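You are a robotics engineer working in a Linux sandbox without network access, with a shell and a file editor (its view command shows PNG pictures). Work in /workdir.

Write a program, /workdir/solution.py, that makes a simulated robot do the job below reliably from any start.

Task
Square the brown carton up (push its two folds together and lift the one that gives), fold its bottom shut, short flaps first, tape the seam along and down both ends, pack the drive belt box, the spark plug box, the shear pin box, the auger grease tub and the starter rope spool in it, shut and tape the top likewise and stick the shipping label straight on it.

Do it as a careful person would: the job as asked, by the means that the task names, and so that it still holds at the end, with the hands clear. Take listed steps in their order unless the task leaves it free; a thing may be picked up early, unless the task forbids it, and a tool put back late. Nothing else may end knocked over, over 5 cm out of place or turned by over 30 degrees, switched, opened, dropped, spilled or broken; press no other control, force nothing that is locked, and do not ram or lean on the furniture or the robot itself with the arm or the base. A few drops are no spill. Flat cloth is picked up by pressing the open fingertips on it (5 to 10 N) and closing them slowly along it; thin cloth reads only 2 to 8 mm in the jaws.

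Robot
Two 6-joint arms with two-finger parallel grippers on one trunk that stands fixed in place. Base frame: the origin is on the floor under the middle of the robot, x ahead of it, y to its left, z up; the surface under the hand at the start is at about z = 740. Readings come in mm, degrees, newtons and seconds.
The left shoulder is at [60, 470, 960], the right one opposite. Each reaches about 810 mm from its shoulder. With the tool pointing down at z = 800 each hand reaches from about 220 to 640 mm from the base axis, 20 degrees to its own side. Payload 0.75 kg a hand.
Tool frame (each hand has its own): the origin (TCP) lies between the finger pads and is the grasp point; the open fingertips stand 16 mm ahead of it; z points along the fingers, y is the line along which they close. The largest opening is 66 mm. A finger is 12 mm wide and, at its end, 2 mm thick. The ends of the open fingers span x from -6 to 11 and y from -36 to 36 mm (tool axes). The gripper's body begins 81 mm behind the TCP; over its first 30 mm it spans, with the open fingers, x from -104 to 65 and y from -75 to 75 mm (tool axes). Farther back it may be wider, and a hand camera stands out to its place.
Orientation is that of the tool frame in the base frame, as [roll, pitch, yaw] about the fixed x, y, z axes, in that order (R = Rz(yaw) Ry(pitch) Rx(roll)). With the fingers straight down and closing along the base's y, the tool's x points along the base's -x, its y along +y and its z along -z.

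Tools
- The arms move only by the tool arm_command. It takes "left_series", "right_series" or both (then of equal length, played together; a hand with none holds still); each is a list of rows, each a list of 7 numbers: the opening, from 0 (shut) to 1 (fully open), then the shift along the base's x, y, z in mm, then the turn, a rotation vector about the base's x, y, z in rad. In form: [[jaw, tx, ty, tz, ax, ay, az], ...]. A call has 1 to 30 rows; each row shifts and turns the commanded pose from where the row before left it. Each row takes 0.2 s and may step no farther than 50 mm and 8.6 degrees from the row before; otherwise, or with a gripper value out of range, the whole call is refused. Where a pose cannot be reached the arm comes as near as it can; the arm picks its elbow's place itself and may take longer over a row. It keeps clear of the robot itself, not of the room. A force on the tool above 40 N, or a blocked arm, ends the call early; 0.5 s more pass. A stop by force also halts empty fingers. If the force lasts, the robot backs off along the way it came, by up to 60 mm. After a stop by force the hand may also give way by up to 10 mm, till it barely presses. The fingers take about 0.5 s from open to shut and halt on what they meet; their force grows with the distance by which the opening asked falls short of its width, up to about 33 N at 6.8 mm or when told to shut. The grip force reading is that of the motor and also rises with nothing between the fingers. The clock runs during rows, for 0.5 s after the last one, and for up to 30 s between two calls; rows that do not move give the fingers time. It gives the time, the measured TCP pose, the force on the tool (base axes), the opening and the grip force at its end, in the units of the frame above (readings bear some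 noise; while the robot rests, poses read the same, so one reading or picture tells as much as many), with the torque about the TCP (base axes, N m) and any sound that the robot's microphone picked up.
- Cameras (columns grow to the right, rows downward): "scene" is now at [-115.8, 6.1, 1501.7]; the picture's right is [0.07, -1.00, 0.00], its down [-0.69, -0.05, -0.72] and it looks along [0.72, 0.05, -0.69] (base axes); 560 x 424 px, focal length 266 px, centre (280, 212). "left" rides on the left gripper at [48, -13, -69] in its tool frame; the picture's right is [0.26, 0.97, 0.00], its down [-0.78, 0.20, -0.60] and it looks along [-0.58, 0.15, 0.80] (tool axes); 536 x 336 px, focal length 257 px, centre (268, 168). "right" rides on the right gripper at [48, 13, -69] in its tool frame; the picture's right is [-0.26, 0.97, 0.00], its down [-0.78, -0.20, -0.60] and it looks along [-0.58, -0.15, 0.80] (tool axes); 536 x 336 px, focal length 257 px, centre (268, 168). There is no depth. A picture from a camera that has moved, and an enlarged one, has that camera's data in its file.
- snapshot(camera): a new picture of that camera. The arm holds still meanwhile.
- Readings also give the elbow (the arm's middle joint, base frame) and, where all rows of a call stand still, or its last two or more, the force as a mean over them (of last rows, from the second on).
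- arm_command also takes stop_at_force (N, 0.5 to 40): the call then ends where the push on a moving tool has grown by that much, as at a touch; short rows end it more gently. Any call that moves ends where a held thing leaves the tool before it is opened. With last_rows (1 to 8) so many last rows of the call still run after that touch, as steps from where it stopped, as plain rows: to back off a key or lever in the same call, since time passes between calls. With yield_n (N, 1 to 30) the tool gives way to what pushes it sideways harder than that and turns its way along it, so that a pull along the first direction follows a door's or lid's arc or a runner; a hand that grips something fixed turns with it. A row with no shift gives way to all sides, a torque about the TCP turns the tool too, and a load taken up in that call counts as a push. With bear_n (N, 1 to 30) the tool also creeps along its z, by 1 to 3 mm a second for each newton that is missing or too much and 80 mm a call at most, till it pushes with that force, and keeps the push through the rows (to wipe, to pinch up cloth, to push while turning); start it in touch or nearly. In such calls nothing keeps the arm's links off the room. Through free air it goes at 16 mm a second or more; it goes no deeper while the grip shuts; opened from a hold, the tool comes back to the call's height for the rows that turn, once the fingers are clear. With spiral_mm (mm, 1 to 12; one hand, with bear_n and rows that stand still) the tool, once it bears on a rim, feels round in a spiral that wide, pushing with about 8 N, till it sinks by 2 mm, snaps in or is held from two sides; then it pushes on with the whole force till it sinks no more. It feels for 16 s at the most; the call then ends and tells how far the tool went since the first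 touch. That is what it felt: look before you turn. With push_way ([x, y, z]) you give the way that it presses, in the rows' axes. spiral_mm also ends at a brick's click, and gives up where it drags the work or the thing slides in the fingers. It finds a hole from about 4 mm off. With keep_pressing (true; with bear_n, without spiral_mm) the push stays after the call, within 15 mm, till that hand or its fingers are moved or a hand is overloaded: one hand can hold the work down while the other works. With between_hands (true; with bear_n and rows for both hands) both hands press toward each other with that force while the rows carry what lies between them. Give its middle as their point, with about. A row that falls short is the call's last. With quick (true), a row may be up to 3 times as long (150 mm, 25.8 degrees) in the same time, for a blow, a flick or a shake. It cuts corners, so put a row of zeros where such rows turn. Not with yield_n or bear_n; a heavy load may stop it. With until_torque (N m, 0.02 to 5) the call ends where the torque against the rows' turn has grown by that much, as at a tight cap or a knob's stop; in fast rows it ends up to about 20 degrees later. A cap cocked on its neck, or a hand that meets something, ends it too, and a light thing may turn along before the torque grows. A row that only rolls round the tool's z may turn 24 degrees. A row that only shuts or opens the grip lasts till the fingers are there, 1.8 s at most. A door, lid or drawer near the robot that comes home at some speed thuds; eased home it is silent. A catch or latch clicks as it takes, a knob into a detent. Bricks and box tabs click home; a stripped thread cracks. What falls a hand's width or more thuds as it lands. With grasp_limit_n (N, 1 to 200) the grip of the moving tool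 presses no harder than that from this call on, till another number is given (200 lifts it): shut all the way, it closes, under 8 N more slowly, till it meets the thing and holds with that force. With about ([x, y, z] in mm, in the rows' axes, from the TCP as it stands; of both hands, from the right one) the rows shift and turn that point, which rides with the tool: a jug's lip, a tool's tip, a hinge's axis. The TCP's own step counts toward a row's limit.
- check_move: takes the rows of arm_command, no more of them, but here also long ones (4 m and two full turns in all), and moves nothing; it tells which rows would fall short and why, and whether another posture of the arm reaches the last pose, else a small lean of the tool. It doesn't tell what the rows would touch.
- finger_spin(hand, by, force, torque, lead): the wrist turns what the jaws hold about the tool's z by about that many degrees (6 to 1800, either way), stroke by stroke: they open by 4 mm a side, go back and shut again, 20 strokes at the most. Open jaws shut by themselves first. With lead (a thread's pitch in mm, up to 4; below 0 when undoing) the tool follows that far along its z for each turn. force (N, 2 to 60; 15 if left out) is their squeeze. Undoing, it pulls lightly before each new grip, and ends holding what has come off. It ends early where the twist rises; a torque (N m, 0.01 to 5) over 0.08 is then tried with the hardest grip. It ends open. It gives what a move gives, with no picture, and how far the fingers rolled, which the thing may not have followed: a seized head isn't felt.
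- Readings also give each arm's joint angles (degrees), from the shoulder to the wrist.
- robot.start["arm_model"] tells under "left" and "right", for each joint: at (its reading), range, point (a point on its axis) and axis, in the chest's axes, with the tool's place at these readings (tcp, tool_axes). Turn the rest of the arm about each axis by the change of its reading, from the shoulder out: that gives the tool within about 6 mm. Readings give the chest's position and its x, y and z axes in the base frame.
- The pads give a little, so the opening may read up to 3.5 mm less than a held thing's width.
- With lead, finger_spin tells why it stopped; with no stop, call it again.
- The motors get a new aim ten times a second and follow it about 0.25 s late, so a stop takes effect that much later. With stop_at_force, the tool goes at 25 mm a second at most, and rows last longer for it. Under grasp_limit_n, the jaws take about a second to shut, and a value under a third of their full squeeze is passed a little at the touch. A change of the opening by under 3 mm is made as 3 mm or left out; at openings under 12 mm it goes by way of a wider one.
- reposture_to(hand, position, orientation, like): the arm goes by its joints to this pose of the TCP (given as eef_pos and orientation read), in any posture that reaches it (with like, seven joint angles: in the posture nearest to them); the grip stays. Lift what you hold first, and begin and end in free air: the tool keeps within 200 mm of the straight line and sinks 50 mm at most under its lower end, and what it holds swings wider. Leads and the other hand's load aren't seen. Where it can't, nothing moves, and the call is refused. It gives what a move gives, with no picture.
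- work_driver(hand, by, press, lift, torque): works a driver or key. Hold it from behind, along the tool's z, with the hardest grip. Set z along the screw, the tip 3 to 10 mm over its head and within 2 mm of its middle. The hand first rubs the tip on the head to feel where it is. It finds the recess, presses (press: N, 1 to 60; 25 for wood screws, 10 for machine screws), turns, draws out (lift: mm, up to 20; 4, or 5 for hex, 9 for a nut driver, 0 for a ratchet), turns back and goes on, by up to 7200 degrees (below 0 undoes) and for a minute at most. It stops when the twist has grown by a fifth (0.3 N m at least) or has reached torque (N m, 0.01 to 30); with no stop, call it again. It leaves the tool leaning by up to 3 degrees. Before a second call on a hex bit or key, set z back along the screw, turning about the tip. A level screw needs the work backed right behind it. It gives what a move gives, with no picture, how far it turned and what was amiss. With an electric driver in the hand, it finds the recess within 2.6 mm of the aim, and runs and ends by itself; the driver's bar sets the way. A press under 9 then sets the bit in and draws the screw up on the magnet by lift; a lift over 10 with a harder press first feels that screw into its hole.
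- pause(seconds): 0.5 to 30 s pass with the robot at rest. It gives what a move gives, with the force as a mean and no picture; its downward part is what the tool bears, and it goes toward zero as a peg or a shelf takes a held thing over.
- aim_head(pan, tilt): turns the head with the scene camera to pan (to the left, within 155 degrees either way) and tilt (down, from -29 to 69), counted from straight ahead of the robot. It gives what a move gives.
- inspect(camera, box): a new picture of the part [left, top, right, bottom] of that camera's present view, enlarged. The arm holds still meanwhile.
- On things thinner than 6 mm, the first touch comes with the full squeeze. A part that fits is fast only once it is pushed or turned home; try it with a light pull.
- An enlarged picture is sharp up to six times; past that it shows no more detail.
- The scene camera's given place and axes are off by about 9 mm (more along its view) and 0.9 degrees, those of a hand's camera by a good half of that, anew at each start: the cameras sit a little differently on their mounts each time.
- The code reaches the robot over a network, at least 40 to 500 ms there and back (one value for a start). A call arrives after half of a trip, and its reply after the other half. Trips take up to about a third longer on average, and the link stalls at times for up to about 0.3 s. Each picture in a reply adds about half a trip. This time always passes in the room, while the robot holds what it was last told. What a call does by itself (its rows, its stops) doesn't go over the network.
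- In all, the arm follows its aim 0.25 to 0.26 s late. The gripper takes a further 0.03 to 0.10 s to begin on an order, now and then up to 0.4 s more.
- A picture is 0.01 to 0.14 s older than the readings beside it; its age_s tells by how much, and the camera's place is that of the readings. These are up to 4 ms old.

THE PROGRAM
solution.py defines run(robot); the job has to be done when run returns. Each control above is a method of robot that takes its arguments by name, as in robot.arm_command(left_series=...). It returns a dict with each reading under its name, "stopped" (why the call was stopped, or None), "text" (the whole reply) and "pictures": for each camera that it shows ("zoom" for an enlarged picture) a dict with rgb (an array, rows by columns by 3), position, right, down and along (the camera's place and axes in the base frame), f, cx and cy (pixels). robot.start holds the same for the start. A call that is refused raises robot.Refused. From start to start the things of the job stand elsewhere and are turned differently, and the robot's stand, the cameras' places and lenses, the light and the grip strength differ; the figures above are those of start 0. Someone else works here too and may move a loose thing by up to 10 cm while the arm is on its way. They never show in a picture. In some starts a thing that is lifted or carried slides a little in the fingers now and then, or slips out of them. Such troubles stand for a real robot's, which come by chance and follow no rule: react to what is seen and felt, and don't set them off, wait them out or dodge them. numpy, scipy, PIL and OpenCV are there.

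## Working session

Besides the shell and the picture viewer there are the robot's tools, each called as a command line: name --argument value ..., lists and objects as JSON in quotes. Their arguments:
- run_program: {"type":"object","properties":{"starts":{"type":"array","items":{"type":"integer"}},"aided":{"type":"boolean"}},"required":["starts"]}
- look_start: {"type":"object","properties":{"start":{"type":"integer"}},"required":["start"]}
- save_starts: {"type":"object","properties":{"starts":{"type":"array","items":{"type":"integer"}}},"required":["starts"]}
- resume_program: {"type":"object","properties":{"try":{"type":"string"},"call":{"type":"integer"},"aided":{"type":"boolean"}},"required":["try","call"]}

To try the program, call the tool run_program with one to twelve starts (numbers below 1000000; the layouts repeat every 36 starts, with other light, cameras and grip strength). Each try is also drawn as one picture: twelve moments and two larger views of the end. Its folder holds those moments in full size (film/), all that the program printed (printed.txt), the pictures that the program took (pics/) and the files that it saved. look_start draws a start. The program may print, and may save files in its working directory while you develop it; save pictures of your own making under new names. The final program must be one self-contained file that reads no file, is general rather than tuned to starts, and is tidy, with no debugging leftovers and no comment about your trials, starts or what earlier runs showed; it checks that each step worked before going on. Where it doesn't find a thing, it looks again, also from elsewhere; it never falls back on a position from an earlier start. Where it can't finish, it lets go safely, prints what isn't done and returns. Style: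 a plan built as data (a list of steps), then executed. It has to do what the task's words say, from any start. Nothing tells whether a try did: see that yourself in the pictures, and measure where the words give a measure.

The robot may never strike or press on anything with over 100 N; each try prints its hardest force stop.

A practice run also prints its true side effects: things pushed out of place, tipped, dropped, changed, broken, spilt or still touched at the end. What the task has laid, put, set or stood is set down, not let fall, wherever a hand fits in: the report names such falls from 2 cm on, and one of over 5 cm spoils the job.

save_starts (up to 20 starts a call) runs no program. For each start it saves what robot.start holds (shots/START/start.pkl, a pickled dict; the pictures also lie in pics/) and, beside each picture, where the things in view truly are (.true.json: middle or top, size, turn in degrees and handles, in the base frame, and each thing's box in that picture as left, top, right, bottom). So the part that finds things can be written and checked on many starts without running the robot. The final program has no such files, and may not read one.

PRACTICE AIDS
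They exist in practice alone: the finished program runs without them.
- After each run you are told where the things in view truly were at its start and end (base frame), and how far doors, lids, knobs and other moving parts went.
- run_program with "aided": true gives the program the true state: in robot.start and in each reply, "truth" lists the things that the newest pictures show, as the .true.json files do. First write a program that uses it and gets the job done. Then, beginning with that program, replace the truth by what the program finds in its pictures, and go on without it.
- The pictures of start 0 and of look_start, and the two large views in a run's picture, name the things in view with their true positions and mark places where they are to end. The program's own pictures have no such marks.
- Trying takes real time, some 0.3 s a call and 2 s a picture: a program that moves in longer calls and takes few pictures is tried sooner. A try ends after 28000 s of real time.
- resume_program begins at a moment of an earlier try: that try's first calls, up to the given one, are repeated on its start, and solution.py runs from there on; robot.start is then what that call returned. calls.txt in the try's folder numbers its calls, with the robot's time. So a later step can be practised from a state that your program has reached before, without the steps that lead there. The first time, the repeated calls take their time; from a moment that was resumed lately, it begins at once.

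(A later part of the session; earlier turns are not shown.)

```bash
cd /workdir && cat s2/d_things.py s2/e_eyes.py s2/f_find.py
```

```text
# ---------------------------------------------------------------- the things on the bench

LONG, SHORT, WALL, FLAP, BOARD = 220.0, 150.0, 101.0, 76.0, 3.2
SHORT_SIDES, LONG_SIDES = (0, 2), (1, 3)
HALF = vec(LONG / 2 + BOARD, SHORT / 2 + BOARD)
ON_FLAPS, UPRIGHT = 916.5, 844.0  # height of the rim
FLAT_TOP, FLOOR = 751.0, 747.0


class Carton:
    """Four walls and eight flaps.

    The frame lies in the middle of the rim that is being worked on, with x along the seam and z out of the opening.
    Sides 0 to 3 face +x, +y, -x and -y; shear is the angle between the walls; flaps count inward from in line with them.
    """

    name = 'carton'

    def __init__(self, rim, shear, flaps, far_flaps):
        self.rim, self.shear, self.flaps, self.far_flaps = rim, shear, vec(*flaps), vec(*far_flaps)
        self.former = vec(*flaps)  # the flaps as they were last seen

    @classmethod
    def lying(cls, middle, yaw, shear=2.0):
        """The carton on its front wall, with its bottom as the rim."""
        R = np.column_stack([heading(yaw), -Z, heading(yaw + 90)])
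        return cls(Pose(vec(*middle[:2], TABLE + BOARD + SHORT / 2 * sin(shear)) + WALL / 2 * R[:, 2], R), shear, [0] * 4, [0] * 4)

    @property
    def middle(self):
        return self.rim @ (-WALL / 2 * Z)

    @property
    def pose(self):
        return Pose(self.middle, self.rim.R)

    @property
    def stands(self):
        return self.rim.R[2, 2] > 0.9

    @property
    def is_flat(self):
        return self.shear < 10

    def holds(self, point):
        x, y, z = self.rim.inv() @ point
        return self.stands and abs(x) < HALF[0] and abs(y) < HALF[1] and -WALL < z < -30

    def at(self, rim):
        return Carton(rim, self.shear, self.flaps, self.far_flaps)

    def changed(self, by):
        """The carton after changes of its x, y and heading, of its shear and of its four flaps."""
        shear = max(2, self.shear + by[3])
        if self.stands:
            rim = self.rim.turned(Z, by[2]).shifted(vec(*by[:2], 0))
        else:
            rim = Carton.lying(self.middle[:2] + by[:2], self.rim.yaw + by[2], shear).rim
        return Carton(rim, shear, self.flaps + by[4:], self.far_flaps)

    def facing_left(self):
        """The same carton with its frame turned, if need be, so that side 0 is the one for the left hand."""
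        if cos(self.rim.yaw - 125) > 0:
            return self
        return Carton(self.rim.rolled(), self.shear, np.roll(self.flaps, 2), np.roll(self.far_flaps, 2))

    def from_other_end(self):
        order = [0, 3, 2, 1]
        return Carton(self.rim @ Pose(-WALL * Z, turn(X, 180)), 180 - self.shear, self.far_flaps[order], self.flaps[order])

    def wall(self, side):
        """A wall's frame, in the middle of its edge at the rim: x along that edge and y outward."""
        middle = (LONG / 2 * X, SHORT / 2 * heading(self.shear))[side % 2] * (1 if side < 2 else -1)
        R = turn(Z, (self.shear - 180, 0, self.shear, 180)[side])
        return self.rim @ Pose(middle + BOARD / 2 * R[:, 1], R)

    def flap(self, side, angle, far=False):
        """A flap's frame, in the middle of its crease: x along the crease, y out of its outer face, z to its free edge."""
        drop = 4.0 * (side in SHORT_SIDES)
        crease = Pose((drop - WALL) * Z, turn(Y, 180)) if far else Pose(-drop * Z)
        return self.wall(side) @ crease @ Pose(0 * Z, turn(X, angle))

    def panels(self, without=()):
        """Walls, flaps (but for those on some sides of the rim) and far flaps, as blocks."""
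        walls, flaps, far_flaps = [], [], []
        for side, width in enumerate((SHORT, LONG) * 2):
            height = WALL - 8.0 * (side in SHORT_SIDES)
            walls.append(Block(self.wall(side) @ Pose(-WALL / 2 * Z), (width + BOARD, BOARD, height)))
            far_flaps.append(Block(self.flap(side, self.far_flaps[side], True) @ Pose(FLAP / 2 * Z), (width - 4, BOARD, FLAP)))
            if side not in without:
                flaps.append(Block(self.flap(side, self.flaps[side]) @ Pose(FLAP / 2 * Z), (width - 4, BOARD, FLAP)))
        return walls + flaps + far_flaps

    def blocks(self):
        if self.is_flat:
            return [Block(level(*self.middle, self.rim.yaw), (LONG + SHORT + 4, WALL + 2 * FLAP, 14))]
        return self.panels()


def box(middle, size):
    return middle + CORNERS * size / 2


def drum(diameter, *heights, middle=(0, 0, 0)):
    return np.array([diameter / 2 * heading(a) + z * Z for a in range(0, 360, 15) for z in heights]) + middle


class Thing:
    """Something rigid that lies level, with its frame at a height z; its pose is None while it is not known or is held.

    It is known by its parts, (points, colour), and kept clear of as boxes, (middle, size).
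    """

    yaws = range(0, 360, 15)
    middle, radius = 0 * Z, 110  # of a close look
    pose = None
    grip = None  # the tool in its frame, once it is taken
    packed = False

    def blocks(self):
        return [Block(self.pose @ Pose(middle), size) for middle, size in self.boxes] if self.pose else []


class Good(Thing):
    """One of the things to pack: its length, width and height, its slot (x, y) in the carton, and its colour or its parts."""

    def __init__(self, name, size, slot, looks):
        self.name, self.size, self.slot, self.is_round = name, vec(*size), slot, not isinstance(looks, str)
        self.parts = looks if self.is_round else [(box(0, self.size), looks)]
        self.yaws = [0] if self.is_round else range(0, 180, 15)
        self.z = TABLE + self.size[2] / 2

    def outline(self):
        """Points on its edges, in its own frame."""
        if self.is_round:
            return np.array([heading(a) + z * Z for a in range(0, 360, 30) for z in (-1, 1)]) * self.size / 2
        return grid(np.linspace(-1, 1, 5), (-1, 1), (-1, 1)) * self.size / 2

    def blocks(self):
        if self.pose is None or self.packed:
            return []
        if self.is_round:
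            return [Block(self.pose.rolled(a), self.size * [0.92, 0.4, 1]) for a in (0, 45, 90, 135)]
        return [Block(self.pose, self.size)]


GOODS = [('drive belt box', (115, 48, 26), (-40, -33), 'green'),
         ('spark plug box', (86, 26, 24), (-57, 33), 'yellow'),
         ('shear pin box', (64, 42, 28), (60, -33), 'blue'),
         ('auger grease tub', (49, 49, 36), (17, 33), [(drum(49, 18, z), 'red') for z in (-14, 11, 18)]),
         ('starter rope spool', (48, 48, 30), (73, 33), [(drum(39, 15), 'pale'), (drum(48, 15), 'grey')])]

ROLLER = 12.0
ROLL = vec(-105.5, 59.5, 0)
GUN_BALLS = np.vstack([[[x, 33.5, 0, 18] for x in (-280, -250, -220, -170, -140)],
                       [[*(ROLL + z * Z + 42 * heading(a)), 12] for a in range(0, 360, 40) for z in (-15, 15)],
                       grid((-70, -35, 0), [0], (-16, 16), [12])])
GUN_GRIP = Pose([-204, 33.5, -9.4], axes(leaning(X, 50), -Y))  # the tool in the frame of the gun as it hangs in the jaws


class Gun(Thing):
    """Its frame lies in its roller, with x from the handle to the head and z along the roller's axle."""

    name, z = 'tape gun', TABLE + 29
    middle, radius = vec(-140, 20, 0), 170
    head = [(drum(73, 24, middle=ROLL + [1, 1.5, 0]), 'red'), (drum(108, -24, 24, middle=ROLL + [1, 1.5, 0]), 'warm'),
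            (drum(2 * ROLLER, 24, middle=(0, 1.5, 0)), 'dark')]
    parts = [*head, (box(vec(-228, 34, 0), vec(127, 17, 31)), 'red')]
    boxes = [((-234, 33.5, 0), (120, 22, 32)), (ROLL, (108, 108, 56)), ((-85, 22, 0), (196, 68, 56))]
    taken_at = None  # the tool's pose as it took the handle


LABEL = [(box(0, vec(114, 76, 0)), 'white')]


class Feeder(Thing):
    """Its frame lies in the middle of the waiting label, with x from the label's free end inward."""

    name, z = 'label', TABLE + 75
    parts = [*LABEL, (box(69 * X, vec(14, 90, 0)), 'dark'), *((box(vec(30, y, 0), vec(80, 10, 0)), 'dark') for y in (-48, 48))]
    boxes = [((26, 0, -38), (118, 120, 74))]


class Leaflet(Thing):
    """The board with the instructions; its frame lies in the middle of its foot, with x toward its back."""

    def __init__(self, pose=None):
        self.pose = pose

    board = Block(Pose([66, 0, 132], turn(Y, 27)), (10, 420, 297))
    parts = [(board.pose @ box(-115 * Z, vec(0, 420, 67)), 'white'), (box(-20 * X, vec(40, 420, 0)), 'not white')]

    def blocks(self):
        return [Block(self.pose @ self.board.pose, 2 * self.board.half)] if self.pose else []


# ---------------------------------------------------------------- looking

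# Postures, left and right, from which the hand cameras see the bench at many angles.
SURVEY_POSTURES = [((63, 39, 61, -49, 89, -150), (34, -5, 92, 16, 88, 63)),
                   ((55, 33, 48, -28, 78, -123), (22, -7, 111, 10, 53, 129)),
                   ((51, -3, 132, -80, 36, -44), (50, 31, 61, -16, 62, 150)),
                   ((24, 16, 80, 21, 75, 12), (60, 17, 78, 10, 67, 105)),
                   ((32, 21, 72, -2, 76, 96), (46, 51, 37, 40, 88, 22)),
                   ((7, 14, 104, 45, 71, 95), (72, 19, 75, -33, 75, -78)),
                   ((39, 0, 110, -24, 51, 104), (54, 16, 97, -49, 32, -148)),
                   ((39, 39, 35, 25, 90, 129), (29, 10, 90, 26, 82, -30))]
UNSEEN = [STAND, Block(Pose([450, 0, 780]), (600, 1400, 80)), *Leaflet(Pose([590, 0, TABLE])).blocks()]


class Cameras:
    """Takes pictures and gives them with the true places of their cameras."""

    def __init__(self, rig):
        self.rig = rig
        self.scene_error = np.zeros(6)
        self.scene = None
        self.wood = dict.fromkeys(('scene', *HANDS), np.zeros(3))

    def whole(self):
        self.scene = View(self.rig.call('snapshot', camera='scene')['pictures']['scene'], self.wood['scene'])
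        self.scene.place = nudged(self.scene.given, self.scene_error)
        return self.scene

    def zoom(self, point, radius):
        """An enlarged picture from the scene camera that shows so many millimetres around a point."""
        size = vec(*self.scene.rgb.shape[1::-1])
        half = np.clip(self.scene.f * radius / ((point - self.scene.place.p) @ self.scene.place.R[:, 2]), 35, 200) * size / size[1]
        middle = np.clip(self.scene.pixels(point), half, size - half)
        part = [int(round(v)) for v in (*(middle - half), *(middle + half))]
        view = View(self.rig.call('inspect', camera='scene', box=part)['pictures']['zoom'], self.wood['scene'])
        view.place = nudged(view.given, self.scene_error)
        return view

    def tiles(self):
        return [self.zoom(vec(x, y, TABLE), 150) for x in (330, 580) for y in (480, 160, -160, -480)]

    def overview(self):
        return [self.zoom(vec(430, y, TABLE), 230) for y in (400, 0, -400)]

    def mount(self, hand, view):
        return forward(hand, self.rig.read_joints(hand)).inv() @ view.given

    def from_hand(self, hand):
        view = View(self.rig.call('snapshot', camera=hand)['pictures'][hand], self.wood[hand])
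        view.place = nudged(self.rig.pose(hand) @ self.mount(hand, view), self.rig.arms[hand].mount)
        return view

    def calibrate(self):
        """Finds the joints' offsets and the cameras' true places, by tying what the hands see to what the head sees."""
        self.rig.call('aim_head', pan=0, tilt=52)
        self.scene_error = np.zeros(6)
        self.whole()
        views, ties = {'scene': self.tiles(), 'left': [], 'right': []}, []
        grain = Grain(views['scene'])
        for postures in SURVEY_POSTURES:
            self.rig.travel(dict(zip(HANDS, np.array(postures, float))), UNSEEN)
            for hand in HANDS:
                view = self.from_hand(hand)
                views[hand].append(view)
                tie = grain.tie(view, 7.2)
                if tie:
                    ties.append((hand, self.rig.read_joints(hand), self.mount(hand, view), *tie))
        self.rig.travel(dict.fromkeys(HANDS, HOME), UNSEEN)
        if min(sum(tie[0] == hand for tie in ties) for hand in HANDS) < 4:
            raise Stuck('a hand camera does not find the bench')
        x = calibrate(ties, grain.place)
        for arm, own in zip(self.rig.arms.values(), x[:24].reshape(2, 12)):
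            arm.offset, arm.mount = own[:6], own[6:]
        self.scene_error = x[24:]
        self.wood = {camera: wood_tones(own) for camera, own in views.items()}
        self.whole()


SURE, LIKELY, GLIMPSED = 0.55, 0.3, 0.07  # how much of a thing a view shows
LOOKOUTS = [('left', 480), ('left', 250), ('left', 30), ('right', -200), ('right', -450)]
TAPE_SPOTS = {'start': [grid(range(-102, -30, 4), (-8, 8), [3])],
              'finish': [grid(range(-102, 103, 4), (-8, 8), [3]), grid([HALF[0]], (-8, 8), range(-34, -9, 3))]}


class Eyes:
    """What is known of the things on the bench, and the looks that renew it."""

    def __init__(self, robot):
        self.rig = Rig(robot)
        self.cameras = Cameras(self.rig)
        self.goods = [Good(*good) for good in GOODS]
        self.gun, self.feeder, self.leaflet = Gun(), Feeder(), Leaflet()
        self.carton = None
        self.doubted = None  # the pose of a thing that a look from close by did not bear out

    def obstacles(self, *without):
        things = [*self.goods, self.carton, self.gun, self.feeder, self.leaflet]
        return [STAND] + [block for thing in things if thing and thing not in without for block in thing.blocks()]

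    def park(self, *hands):
        self.rig.travel(dict.fromkeys(sorted(hands or HANDS, key=lambda h: -self.rig.pose(h).p[2]), HOME), self.obstacles())

    def find_everything(self):
        likeness = Likeness(self.cameras.whole(), Leaflet.parts)
        leaflet = likeness.fit(max((level(x, y, TABLE, 0) for x, y in grid(range(480, 840, 20), range(-400, 401, 50))), key=likeness.total))
        self.leaflet.pose = leaflet.pose if leaflet.share > LIKELY else None
        self.find_carton()
        self.find_things()

    # -------------------------------------------- the rigid things

    def looks(self, thing, views):
        """Views in which to seek a thing: those at hand, of where it was, of the whole bench, and from the hands."""
        yield views
        if thing.pose:
            yield [self.cameras.zoom(thing.pose @ thing.middle, thing.radius)]
        yield self.cameras.overview()
        for hand, y in LOOKOUTS:
            if not len(self.rig.arms[hand].held):
                lookout = tip_pose(vec(330, y, 1000), axes(leaning(-X, 15), -Y))
                self.rig.travel({hand: inverse(hand, lookout, 1)}, self.obstacles())
                view = self.cameras.from_hand(hand)
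                self.park(hand)
                yield [view]

    def sight(self, thing, view):
        """Where a view shows a thing best: on the bench, in the carton, or on the carton while that is flat."""
        flat = self.carton.is_flat
        blocks = self.obstacles(thing, *self.goods, flat and self.carton)[1:]
        sighting = search(view, thing.parts, thing.z, thing.yaws, blocks)
        if flat and sighting.pose and self.carton.blocks()[0].distance(vec(*sighting.pose.p[:2], TABLE + 5)) < -4:
            return search(view, thing.parts, thing.z + FLAT_TOP - TABLE, thing.yaws, blocks)
        return sighting

    def find(self, thing, views=()):
        best = NOTHING
        for more in self.looks(thing, views):
            best = best_of([best, *(self.sight(thing, view) for view in more)])
            if best.share > SURE or best.share > LIKELY and self.carton.holds(best.pose.p):
                break
        if best.share < LIKELY:
            raise Stuck(f'the {thing.name} is not to be seen')
        thing.pose, thing.packed = best.pose, self.carton.holds(best.pose.p)

    def find_things(self):
        views = self.cameras.overview()
        for thing in (*self.goods, self.gun, self.feeder):
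            if not (thing.packed or thing.grip):
                self.find(thing, views)

    def shows_in_carton(self, good):
        view = self.cameras.zoom(good.pose.p, 110)
        return Likeness(view, good.parts, view.hidden(good.pose.p, self.carton.blocks())).fit(good.pose).share > GLIMPSED

    def check_place(self, thing, hand):
        """Makes sure that a thing is still where a hand is about to work on it, and gives its small shift, if any.

        Glare or the arm can spoil this look; so it does not count for a place at which a free look has since found the thing.
        """
        was, doubted, self.doubted = thing.pose, self.doubted, None
        if doubted and max(doubted.gap(was)) < 3:
            return Pose(0 * Z)
        if thing is self.carton:
            likeness = self.look_at_carton(thing)
            seen, within = Sighting(1, likeness.place(likeness.place(thing, False), True).pose), vec(8, 4)
        else:
            view = self.cameras.from_hand(hand) if thing in self.goods else self.cameras.zoom(was @ thing.middle, thing.radius)
            seen, within = Likeness(view, thing.parts).fit(was, len(thing.yaws) > 1), vec(15, 10)
        if seen.share < LIKELY or any(was.gap(seen.pose) > within):
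            self.doubted = was
            raise Stuck(f'the {thing.name} seems to have been moved')
        if thing is not self.carton and any(was.gap(seen.pose) > vec(6, 4)):
            thing.pose = seen.pose
        return thing.pose @ was.inv()

    def find_gun_in_hand(self):
        """Finds how the gun has swung and slid in the jaws."""
        tool, gun = self.rig.pose('right'), self.gun
        view = self.cameras.zoom(tool @ gun.grip.inv() @ vec(-80, 30, 0), 130)
        likeness, scale = Likeness(view, gun.head), view.f / length(tool.p - view.place.p)

        def grip(x):
            return GUN_GRIP.turned(Y, x[0]).turned(Z, x[1]).shifted(vec(x[2], 0, x[3]))

        def score(x):
            return likeness.total(tool @ grip(x).inv()) / scale ** 2 - vec(0, 40, 2, 2) @ np.square(x)

        found = grip(climb(score, max((vec(swing, 0, 0, 0) for swing in range(-30, 31, 3)), key=score), vec(2, 1, 3, 3), 3)[1])
        if likeness.share(tool @ found.inv()) < SURE:
            raise Stuck('the tape gun is not to be seen in the hand')
        gun.grip, self.rig.arms['right'].held = found, placed(found.inv(), GUN_BALLS)

    # -------------------------------------------- the carton, its tape and its label

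    def look_at_carton(self, carton):
        return CartonLikeness(self.cameras.zoom(carton.middle, 190), self.leaflet.blocks())

    def fit_carton(self, guesses):
        """Fits the best of some guesses in a close view, and again if it lies off that view's middle."""
        likeness = self.look_at_carton(guesses[0])
        best = max(map(likeness.fit, guesses), key=lambda sighting: likeness.total(sighting.pose))
        if length(best.pose.middle - guesses[0].middle) > 35:
            return self.look_at_carton(best.pose).fit(best.pose)
        return best

    def postures(self):
        """The ways in which the carton may lie or stand, from what has been done to it."""
        if self.carton is None:
            return [Carton.lying(0 * Z, 0)]
        if max(*self.carton.flaps, *self.carton.far_flaps) > 30:
            return [self.carton]
        lying = [Carton.lying(0 * Z, self.carton.rim.yaw, shear) for shear in (2, 35, 80)]
        return [*lying, Carton(level(0, 0, ON_FLAPS, self.carton.rim.yaw), 88, [0] * 4, [0] * 4)]

    def guess_carton(self):
        """The likeliest places and postures of the carton, from the brown that the scene camera shows on the bench."""
        view = self.cameras.whole()
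        likeness = CartonLikeness(view, self.leaflet.blocks())
        spots = CHART[::10, ::10][MID_BENCH[::10, ::10]]
        pixel = view.pixels(spots[sample(blur(likeness.brown, 20), view.pixels(spots)[None]).argmax()])
        guesses = []
        for posture, swing in itertools.product(self.postures(), range(0, 180, 45)):
            shift = on_level(view.place, view.rays(pixel), posture.middle[2]) - posture.middle
            guesses.append(likeness.place(posture.changed(vec(*shift[:2], swing, 0, 0, 0, 0, 0)), False))
        guesses = sorted(guesses, key=lambda guess: -likeness.area(guess.panels()))[:2]
        return [guess.changed(swing * np.eye(8)[2]) for guess in guesses for swing in (0, 180)]

    def find_carton(self):
        best = self.fit_carton([self.carton]) if self.carton else NOTHING
        if best.share < 0.5:
            best = best_of([best, self.fit_carton(self.guess_carton())])
        if best.share < 0.4:
            raise Stuck('the carton is not to be seen')
        self.carton = best.pose.facing_left() if best.pose.stands else best.pose

    def tape_lies(self, part):
        """Whether the tape covers the seam, and the near end wall, as far as a part of the taping should have brought it."""
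        view = self.cameras.zoom(self.carton.rim.p, 130)
        orange = np.float32(view.shows('orange'))
        return all(sample(orange, view.pixels(self.carton.rim @ spots)[None]).mean() > 0.92 for spots in TAPE_SPOTS[part])

    def label_waits(self, hand):
        return Likeness(self.cameras.from_hand(hand), LABEL).share(self.feeder.pose) > 0.05

    def find_label(self):
        """The label's pose in the frame of the carton's rim; None if it is not on the top."""
        rim = self.carton.rim
        label = search(self.cameras.zoom(rim.p, 130), LABEL, rim.p[2] + BOARD, range(0, 180, 15), self.leaflet.blocks())
        return rim.inv() @ label.pose if label.share > SURE and length(label.pose.p - rim.p) < 70 else None
```

```bash
cd /workdir && sed -n 1,345p s2/g_job.py
```

```text
# ---------------------------------------------------------------- the job

# Places (x, y, heading) where both arms can do their part.
FLAT_PLACE = (370, 45, 90)
FOLDING_PLACE = (348, -25, 136)
PACKING_PLACE = (345, 8, 136)
START_PLACE = (348, 95, 131)  # for the tape's start
FINISH_PLACE = (392, -62, 155)  # for the tape's finish
LABELLING_PLACE = (358, 20, 124)
TURNING_PLACE = (395, 70, 92)  # of the diagonal about which the carton is turned over

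END = HALF[0] + ROLLER  # the roller's middle when it bears on an end wall
TOP = ROLLER + BOARD / 2
ON_HANDLE = tip_pose(vec(-196.5, 33.5, -16), axes(-Z, -Y))

# The roller's strokes: its middle (x, z) over the seam, how far the handle leans back, and its push (N) ahead and down.
STROKES = {
    'start': [(-END - 45, 20, 50, 0, 0), (-END - 15, -32, 57, 0, 0), (-END, -32, 57, 11, 0), (-END, 8, 57, 11, 0),
              (-END + 3, 30, 50, 0, 0), (-97, 34, 36, 0, 0), (-100, TOP, 32, 2, 9), (-60, TOP, 22, 2, 9),
              (-20, TOP, 15, 2, 9), (-30, 50, 20, 0, 0), (-70, 90, 35, 0, 0)],
    'finish': [(-50, 70, 0, 0, 0), (-50, TOP + 5, 0, 0, 0), (-45, TOP, 0, 2, 9), (20, TOP, -5, 2, 9), (60, TOP, -20, 2, 9),
               (105, TOP, -34, 2, 9), (108, 36, -36, 0, 0), (END + 18, 30, -48, 0, 0), (END + 14, -2, -58, 0, 0),
               (END, -2, -58, -16, 0), (END, -20, -58, -20, 0), (END, -38, -58, -20, 0), (END + 20, -40, -50, 0, 0),
               (END + 25, 0, -35, 0, 0), (END + 25, 50, -25, 0, 0), (END - 10, 90, -20, 0, 0)]}
LABEL_PLACES = [level(0, y, 3, yaw) for y in (-30, 30) for yaw in (180, 0)]


def on_flap(carton, side, key, face, sway, edgewise):
    """Shut fingertips on a flap's outer (1) or inner (-1) face; the key is (flap angle, way from its crease, lean)."""
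    angle, reach, lean = key
    along, out, _ = carton.wall(side).R.T
    point = carton.flap(side, angle) @ vec(0, face * (6 if edgewise else 3), reach)
    return tip_pose(point, turn(out, sway) @ axes(leaning(-out, lean), -along if edgewise else out))


def on_corner(carton, corner, depth, gap, lean):
    """Open fingers astride one of the carton's upright edges, each on one wall."""
    out = carton.rim.R @ unit([*corner, 0])
    point = carton.rim @ vec(*(HALF * corner + [corner[1] * SHORT / 2 * cos(carton.shear), 0]), -depth)
    return tip_pose(point + out * (gap - OPENING / 2), axes(leaning(-out, lean), np.cross(Z, out)))


def both_rolls(cost, path):
    return [(cost, path), (cost, [pose.rolled() for pose in path])]


class Job(Eyes):
    """The steps of the job, and the checks that tell whether they are done."""

    def __init__(self, robot):
        super().__init__(robot)
        self.done = set()
        self.label = None  # where it sticks, in the frame of the carton's rim

    # -------------------------------------------- getting there and back

    def approach(self, choice, openings=None, watched=None):
        """Brings the hands to the starts of their chosen ways, makes sure that the work is still there, and gives the paths."""
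        self.rig.travel({hand: way.postures[0] for hand, way in choice.items()}, self.obstacles(), openings)
        self.rig.settle({hand: way.path[0] for hand, way in choice.items()}, 3)
        shift = self.check_place(watched, next(iter(choice))) if watched else Pose(0 * Z)
        return {hand: [shift @ pose for pose in way.path] for hand, way in choice.items()}

    def approach_to(self, thing, variants, openings, touched=None, enough=12.0):
        """Chooses how the hands will work on a thing, and approaches it."""
        openings = openings if isinstance(openings, dict) else dict.fromkeys(HANDS, openings)
        choice = self.rig.choose(variants, self.obstacles(thing), thing.blocks() if touched is None else touched, openings, enough)
        return self.approach(choice, openings, thing)

    def move_through(self, paths, part, **how):
        self.rig.move({hand: path[part] for hand, path in paths.items()}, **how)

    def stand_back_and_look(self, expected):
        self.carton = expected
        self.park()
        self.find_carton()

    def draw_back(self, hand):
        self.rig.arms[hand].aim = None
        if np.abs(self.rig.joints(hand) - HOME).max() > 5:
            pose = self.rig.pose(hand)
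            with suppress(Stuck):
                self.rig.move({hand: [pose.backed(15).shifted(10 * Z), pose.backed(45).shifted(45 * Z)]})

    def recover(self):
        """Draws the hands back from a step that went wrong, and looks at everything anew."""
        if self.holds_gun() and self.rig.width('right') < 10:
            self.gun.grip = None
            self.rig.arms['right'].unload()
        pinching = {hand: 30 for hand, arm in self.rig.arms.items() if arm.opening < 1 < self.rig.width(hand) and not len(arm.held)}
        if pinching:
            self.rig.grip(pinching)
        for hand in sorted(HANDS, reverse=True):
            self.draw_back(hand)
        self.park()
        if self.carton:
            self.find_carton()
            self.find_things()

    def let_go(self):
        """Puts the gun back, if the job ends with it in the hand, and takes the hands clear."""
        if self.holds_gun():
            self.put_gun_back()
        self.park()

    def calibrate(self):
        self.rig.travel(dict.fromkeys(HANDS, HOME), UNSEEN)
        self.cameras.calibrate()
        self.done.add('calibrated')

    def is_calibrated(self):
        return 'calibrated' in self.done

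    def knows_the_bench(self):
        return all(thing.pose for thing in (self.gun, self.feeder, *self.goods))

    # -------------------------------------------- the goods

    def pick_ways(self, hand, good, grip):
        """Ways to take a good with a grip; a box that is met a little askew comes into line as the jaws shut."""
        if good.is_round:
            stances = [(0, yaw, 0) for yaw in range(0, 360, 20)]
        else:
            stances = [(0.4 * abs(skew) + 0.025 * sway ** 2, yaw + skew, sway)
                       for yaw in (0, 180) for skew in (0, -12, 12, -24, 24) for sway in (0, -12, 12, -22, 22)]
        options = []
        for cost, yaw, sway in stances:
            down = level(*good.pose.p, good.pose.yaw + yaw) @ Pose(abs(sway) * 0.27 * Z, turn(X, sway)) @ grip
            options.append((cost, [down.backed(30).shifted(45 * Z), down.backed(35), down, down.shifted(55 * Z)]))
        return self.rig.ways(hand, options, self.obstacles(good), good.blocks(), self.opening_for(good), 10)

    @staticmethod
    def opening_for(good):
        return min(OPENING, good.size[1] + 30)

    @staticmethod
    def grip_on(good, lean):
        return tip_pose(vec(5 * sin(lean), 0, 9 + 6 * abs(sin(lean)) - good.size[2] / 2), axes(leaning(X, lean), Y))

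    def plan_transfer(self, hand, good, targets, leans, into=None):
        """The best grip, way to pick and way to put, for taking a good to one of some (cost, pose) targets."""
        best = np.inf, None
        blocks, touched, rise = self.obstacles(good, into), into.blocks() if into else [], 185 if into else 60
        for lean in leans:
            grip = self.grip_on(good, lean)
            picks = self.pick_ways(hand, good, grip)
            if not picks or picks[0].score + 0.1 * abs(lean) - 10 > best[0]:
                continue
            options = [(cost, [(target @ grip).shifted(rise * Z), target @ grip]) for cost, target in targets]
            puts = self.rig.ways(hand, options, blocks, touched, good.size[1] + 10, 10)
            if puts and picks[0].score + puts[0].score + 0.1 * abs(lean) < best[0]:
                best = picks[0].score + puts[0].score + 0.1 * abs(lean), (grip, picks[0], puts[0])
        return best[1]

    def transfer(self, hand, good, grip, pick, put):
        """Takes a good from one place to another; if it cannot be set down there, it goes back to where it lay."""
        rig, arm = self.rig, self.rig.arms[hand]
        _, near, down, lifted = self.approach({hand: pick}, {hand: self.opening_for(good)}, good)[hand]
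        rig.move({hand: near})
        rig.settle({hand: near})
        rig.move({hand: down}, step=12)
        rig.grip({hand: 0})
        if not good.size[1] - 7 < rig.width(hand) < good.size[1] + 9:
            rig.grip({hand: self.opening_for(good)})
            raise Stuck(f'the jaws have missed the {good.name}')
        good.pose, arm.held = None, np.c_[grip.inv() @ good.outline(), np.full(len(good.outline()), 2)]
        try:
            rig.move({hand: lifted}, step=15)
            self.set_down(hand, good, grip, put)
        except Stuck:
            if len(arm.held):
                self.draw_back(hand)
                self.set_down(hand, good, grip, pick._replace(path=[lifted, down], postures=pick.postures[::-1]))
            raise

    def set_down(self, hand, good, grip, way):
        rig, arm = self.rig, self.rig.arms[hand]
        above, down = self.approach({hand: way})[hand]
        rig.settle({hand: above}, 1.5)
        if rig.width(hand) < good.size[1] - 9:
            arm.unload()
            raise Stuck(f'the {good.name} has slipped out')
        rig.move({hand: down.shifted(15 * Z)}, step=15)
        rig.move({hand: down}, step=6, rest=1)
        rig.grip({hand: min(OPENING, good.size[1] + 10)})
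        good.pose = down @ grip.inv()
        arm.unload()
        rig.move({hand: above}, step=15)

    def is_at_hand(self, good):
        """Whether a good lies clear of the work on the carton, where the left hand can take it for packing."""
        return ((good.pose @ good.outline())[:, 1].min() > 315
                and all(self.pick_ways('left', good, self.grip_on(good, lean)) for lean in (-21, 0)))

    def goods_are_at_hand(self):
        return all(good.pose and self.is_at_hand(good) for good in self.goods)

    def spots_for(self, good, hand, spots, z):
        """Poses for a good on free spots, lying along the arm's reach, with costs that favour room around it."""
        others, targets = self.obstacles(good, self.carton), []
        for x, y, cost in spots:
            pose = level(x, y, z + good.size[2] / 2 + 1, azimuth(vec(x, y, 0) - SHOULDER[hand]))
            room = min(block.distance(pose @ good.outline()).min() for block in others)
            if room > 20:
                targets += [(cost + 0.4 * max(0, 50 - room), stance) for stance in (pose, pose.rolled())]
        return sorted(targets, key=lambda target: target[0])[:16]

    def put_a_good_aside(self):
        """Moves one good to the left of the bench; one that is too far off goes first onto the flat carton."""
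        if not self.knows_the_bench():
            self.find_things()
        waiting = [good for good in self.goods if not self.is_at_hand(good)]
        aside = [(x, y, 0.04 * (545 - y) + 0.02 * abs(x - 430)) for x, y in grid(range(290, 600, 15), (360, 385, 430, 455, 480, 520, 545))]
        halfway = [(x, y, 0.03 * abs(y - 40)) for x, y in grid(range(280, 440, 25), range(-50, 100, 25))
                   if self.carton.blocks()[0].distance(vec(x, y, TABLE + 5) + 50 * grid((-1, 1), (-1, 1), [0])).max() < 0]
        moves = [('left', good, aside, TABLE) for good in sorted(waiting, key=lambda good: -good.pose.p[1])]
        moves += [('right', good, halfway, FLAT_TOP) for good in waiting if good.pose.p[0] > 470]
        for hand, good, spots, z in moves:
            plan = self.plan_transfer(hand, good, self.spots_for(good, hand, spots, z), (0, -20, 20, -35, 35, -50, 50, -62, 62))
            if plan:
                self.transfer(hand, good, *plan)
                self.park(hand)
                return self.find_things()
        if waiting:
            raise Stuck('no good can be reached')

    def is_packed(self, index):
        return self.goods[index].packed

    def pack(self, index):
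        good, rim = self.goods[index], self.carton.rim
        self.find(good)
        if good.packed:
            return
        x, y = good.slot
        sway = 16 * np.sign(y)
        low = Pose(0 * Z, turn(X, sway)) @ good.outline()
        slot = rim @ Pose([x, y, FLOOR + 2 - low[:, 2].min() - rim.p[2]], turn(X, sway))
        plan = self.plan_transfer('left', good, [(0, slot), (0, slot.rolled())], (0, -8, 8, -15, 15, -21, 21, -27, 27), self.carton)
        if plan is None:
            raise Stuck(f'there is no way to pack the {good.name}')
        self.transfer('left', good, *plan)
        self.stand_back_and_look(self.carton)
        good.packed = self.shows_in_carton(good)

    # -------------------------------------------- setting the carton up

    def is_at(self, place, within=12):
        x, y, yaw = place
        return length(self.carton.middle[:2] - [x, y]) < within and abs(wrap(self.carton.rim.yaw - yaw)) < within / 3

    def lies_to_hand(self):
        return self.is_at(FLAT_PLACE, 20)

    def drag_flat_carton(self):
        """Both hands press on the flat carton and draw it to its place, or as far toward it as they can."""
        start, goal = level(*self.carton.middle[:2], FLAT_TOP, self.carton.rim.yaw), level(*FLAT_PLACE[:2], FLAT_TOP, FLAT_PLACE[2])
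        others, outline = self.obstacles(self.carton)[1:], grid(np.linspace(-187, 187, 9), np.linspace(-127, 127, 7), [-5])
        variants = []
        for share, lead in itertools.product((1, 0.6, 0.3), (1, 2.5, 0.4)):
            steps = [Pose(start.toward(goal, t ** (1 / lead) * share).p, start.toward(goal, t ** lead * share).R)
                     for t in np.linspace(0, 1, 6)]
            room = [min(block.distance(step @ outline).min() for block in others) for step in steps]
            if min(room) < min(8, room[0] - 2):
                continue
            variant = {hand: [] for hand in HANDS}
            for (hand, side), lean, closing in itertools.product(zip(HANDS, (1, -1)), (15, 30), (X, Y)):
                spot = steps[3].R.T @ vec(-25, 85 * side, 0)
                path = [tip_pose(step @ spot, axes(leaning(-side * Y, lean), closing)) for step in steps]
                variant[hand] += both_rolls(30 * (1 - share) + 0.1 * lean, [path[0].shifted(40 * Z), *path, path[-1].shifted(40 * Z)])
            variants.append(variant)
        paths = self.approach_to(self.carton, variants, 0)
        down = dict.fromkeys(HANDS, -12 * Z)
        self.move_through(paths, 1, step=10)
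        self.rig.press(down)
        self.move_through(paths, slice(2, -1), step=8, push=down)
        self.move_through(paths, -1, step=10)
        end = paths['left'][-2].p + paths['right'][-2].p - paths['left'][1].p - paths['right'][1].p
        turned = azimuth(paths['left'][-2].p - paths['right'][-2].p) - azimuth(paths['left'][1].p - paths['right'][1].p)
        middle = (paths['left'][1].p + paths['right'][1].p) / 2
        self.stand_back_and_look(self.carton.at(self.carton.rim.turned(Z, turned, middle).shifted(end / 2)))

    def is_squared(self):
        return 62 < self.carton.shear < 110

    def square_up(self):
        """The left hand backs one fold; the right pushes the other toward it and lifts it, past square, as card springs back."""
        rig, u, shear = self.rig, self.carton.rim.R[:, 0], self.carton.shear
        backed_fold = vec(*self.carton.middle[:2], TABLE) + (LONG + SHORT * cos(shear)) / 2 * u

        def backing(point, lean):
            return tip_pose(point, axes(leaning(-u, lean), u))

        def hooking(point, lean):
            R = axes(leaning(u, lean), u)
            return tip_pose(point + OPENING / 2 * R[:, 1], R)

        free_fold = backed_fold - (LONG + SHORT * cos(shear)) * u + SHORT * (sin(shear) - sin(2)) * Z
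        beside = {'left': backing(backed_fold + 11 * u, 25), 'right': hooking(free_fold - 16 * u, 13)}
        above = (40 + SHORT * sin(shear)) * Z
        self.approach_to(self.carton, [{h: [(0, [p.shifted(above), p])] for h, p in beside.items()}], {'left': 0, 'right': OPENING})
        rig.move(beside, step=12)
        rig.press(dict.fromkeys(HANDS, -4 * Z), 2)
        rig.move({'right': rig.pose('right').shifted(8 * Z)}, rest=2)
        rig.move({'right': rig.pose('right').shifted(22 * u)}, step=6, push={'left': -3 * Z - 8 * u, 'right': 8 * u})
        back, hook = rig.tip('left'), rig.pose('right') @ vec(0, -OPENING / 2, TIP)

        def slide(angle):
            return -np.interp(angle, [50, 86], [0, 100]) * u

        def lifted(angle):
            point = hook + SHORT * (u * (cos(shear) - cos(angle)) + Z * (sin(angle) - sin(shear))) + slide(angle)
            return hooking(point, np.interp(angle, [12, 90], [13, 25]))

        for angle, force in ((6, 14), (11, 24), (22, 10), (35, 7), (50, 5), (68, 5), (86, 5)):
            if angle > shear:
                diagonal = unit(u * (LONG + SHORT * cos(angle)) - Z * SHORT * sin(angle))
                backer = backing(back + slide(angle) + np.interp(angle, [35, 86], [0, 10]) * Z, np.interp(angle, [35, 75], [25, 36]))
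                rig.move({'left': backer, 'right': lifted(angle)}, step=8, rest=4 * (force > 20),
                         push={'left': -force * (diagonal @ u) * u, 'right': force * diagonal})
        rig.press({'right': 4 * u - 14 * Z}, 2)
        rig.move({'left': [rig.pose('left').shifted(70 * u + 30 * Z), rig.pose('left').shifted(130 * u + 170 * Z)]})
        for angle in (95, 105, 120, 135):
            rig.move({'right': lifted(angle)}, step=8, push={'right': 4 * u * (angle < 110) - 14 * Z})
        rig.wait(1)
        rig.move({'right': [lifted(angle) for angle in (120, 105, 90, 78)]}, step=12, push={'right': NO_FORCE})
        rig.move({'right': rig.pose('right').shifted(-20 * u + 50 * Z)})
        self.stand_back_and_look(Carton.lying(backed_fold + slide(86) - (LONG + SHORT * cos(85)) / 2 * u, azimuth(u), 85))

    def stands(self):
        return self.carton.stands

    def stand_up(self):
        """The right hand takes the upper bottom flap and tips the carton onto its open top flaps."""
        rig, carton = self.rig, self.carton
        start = carton.pose
        u, _, out = start.R.T
        crease = carton.flap(3, carton.flaps[3])
        options = []
        for slant, half_turn in itertools.product((35, 25, 45), (180, 0)):
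            grip = tip_pose(crease @ (56 * Z), axes(-out * cos(slant) + u * sin(slant), Z))
            bent = grip.turned(u, 10, crease.p).turned(u, 10)
            goal = level(*FOLDING_PLACE[:2], ON_FLAPS - WALL / 2, FOLDING_PLACE[2] + half_turn)
```

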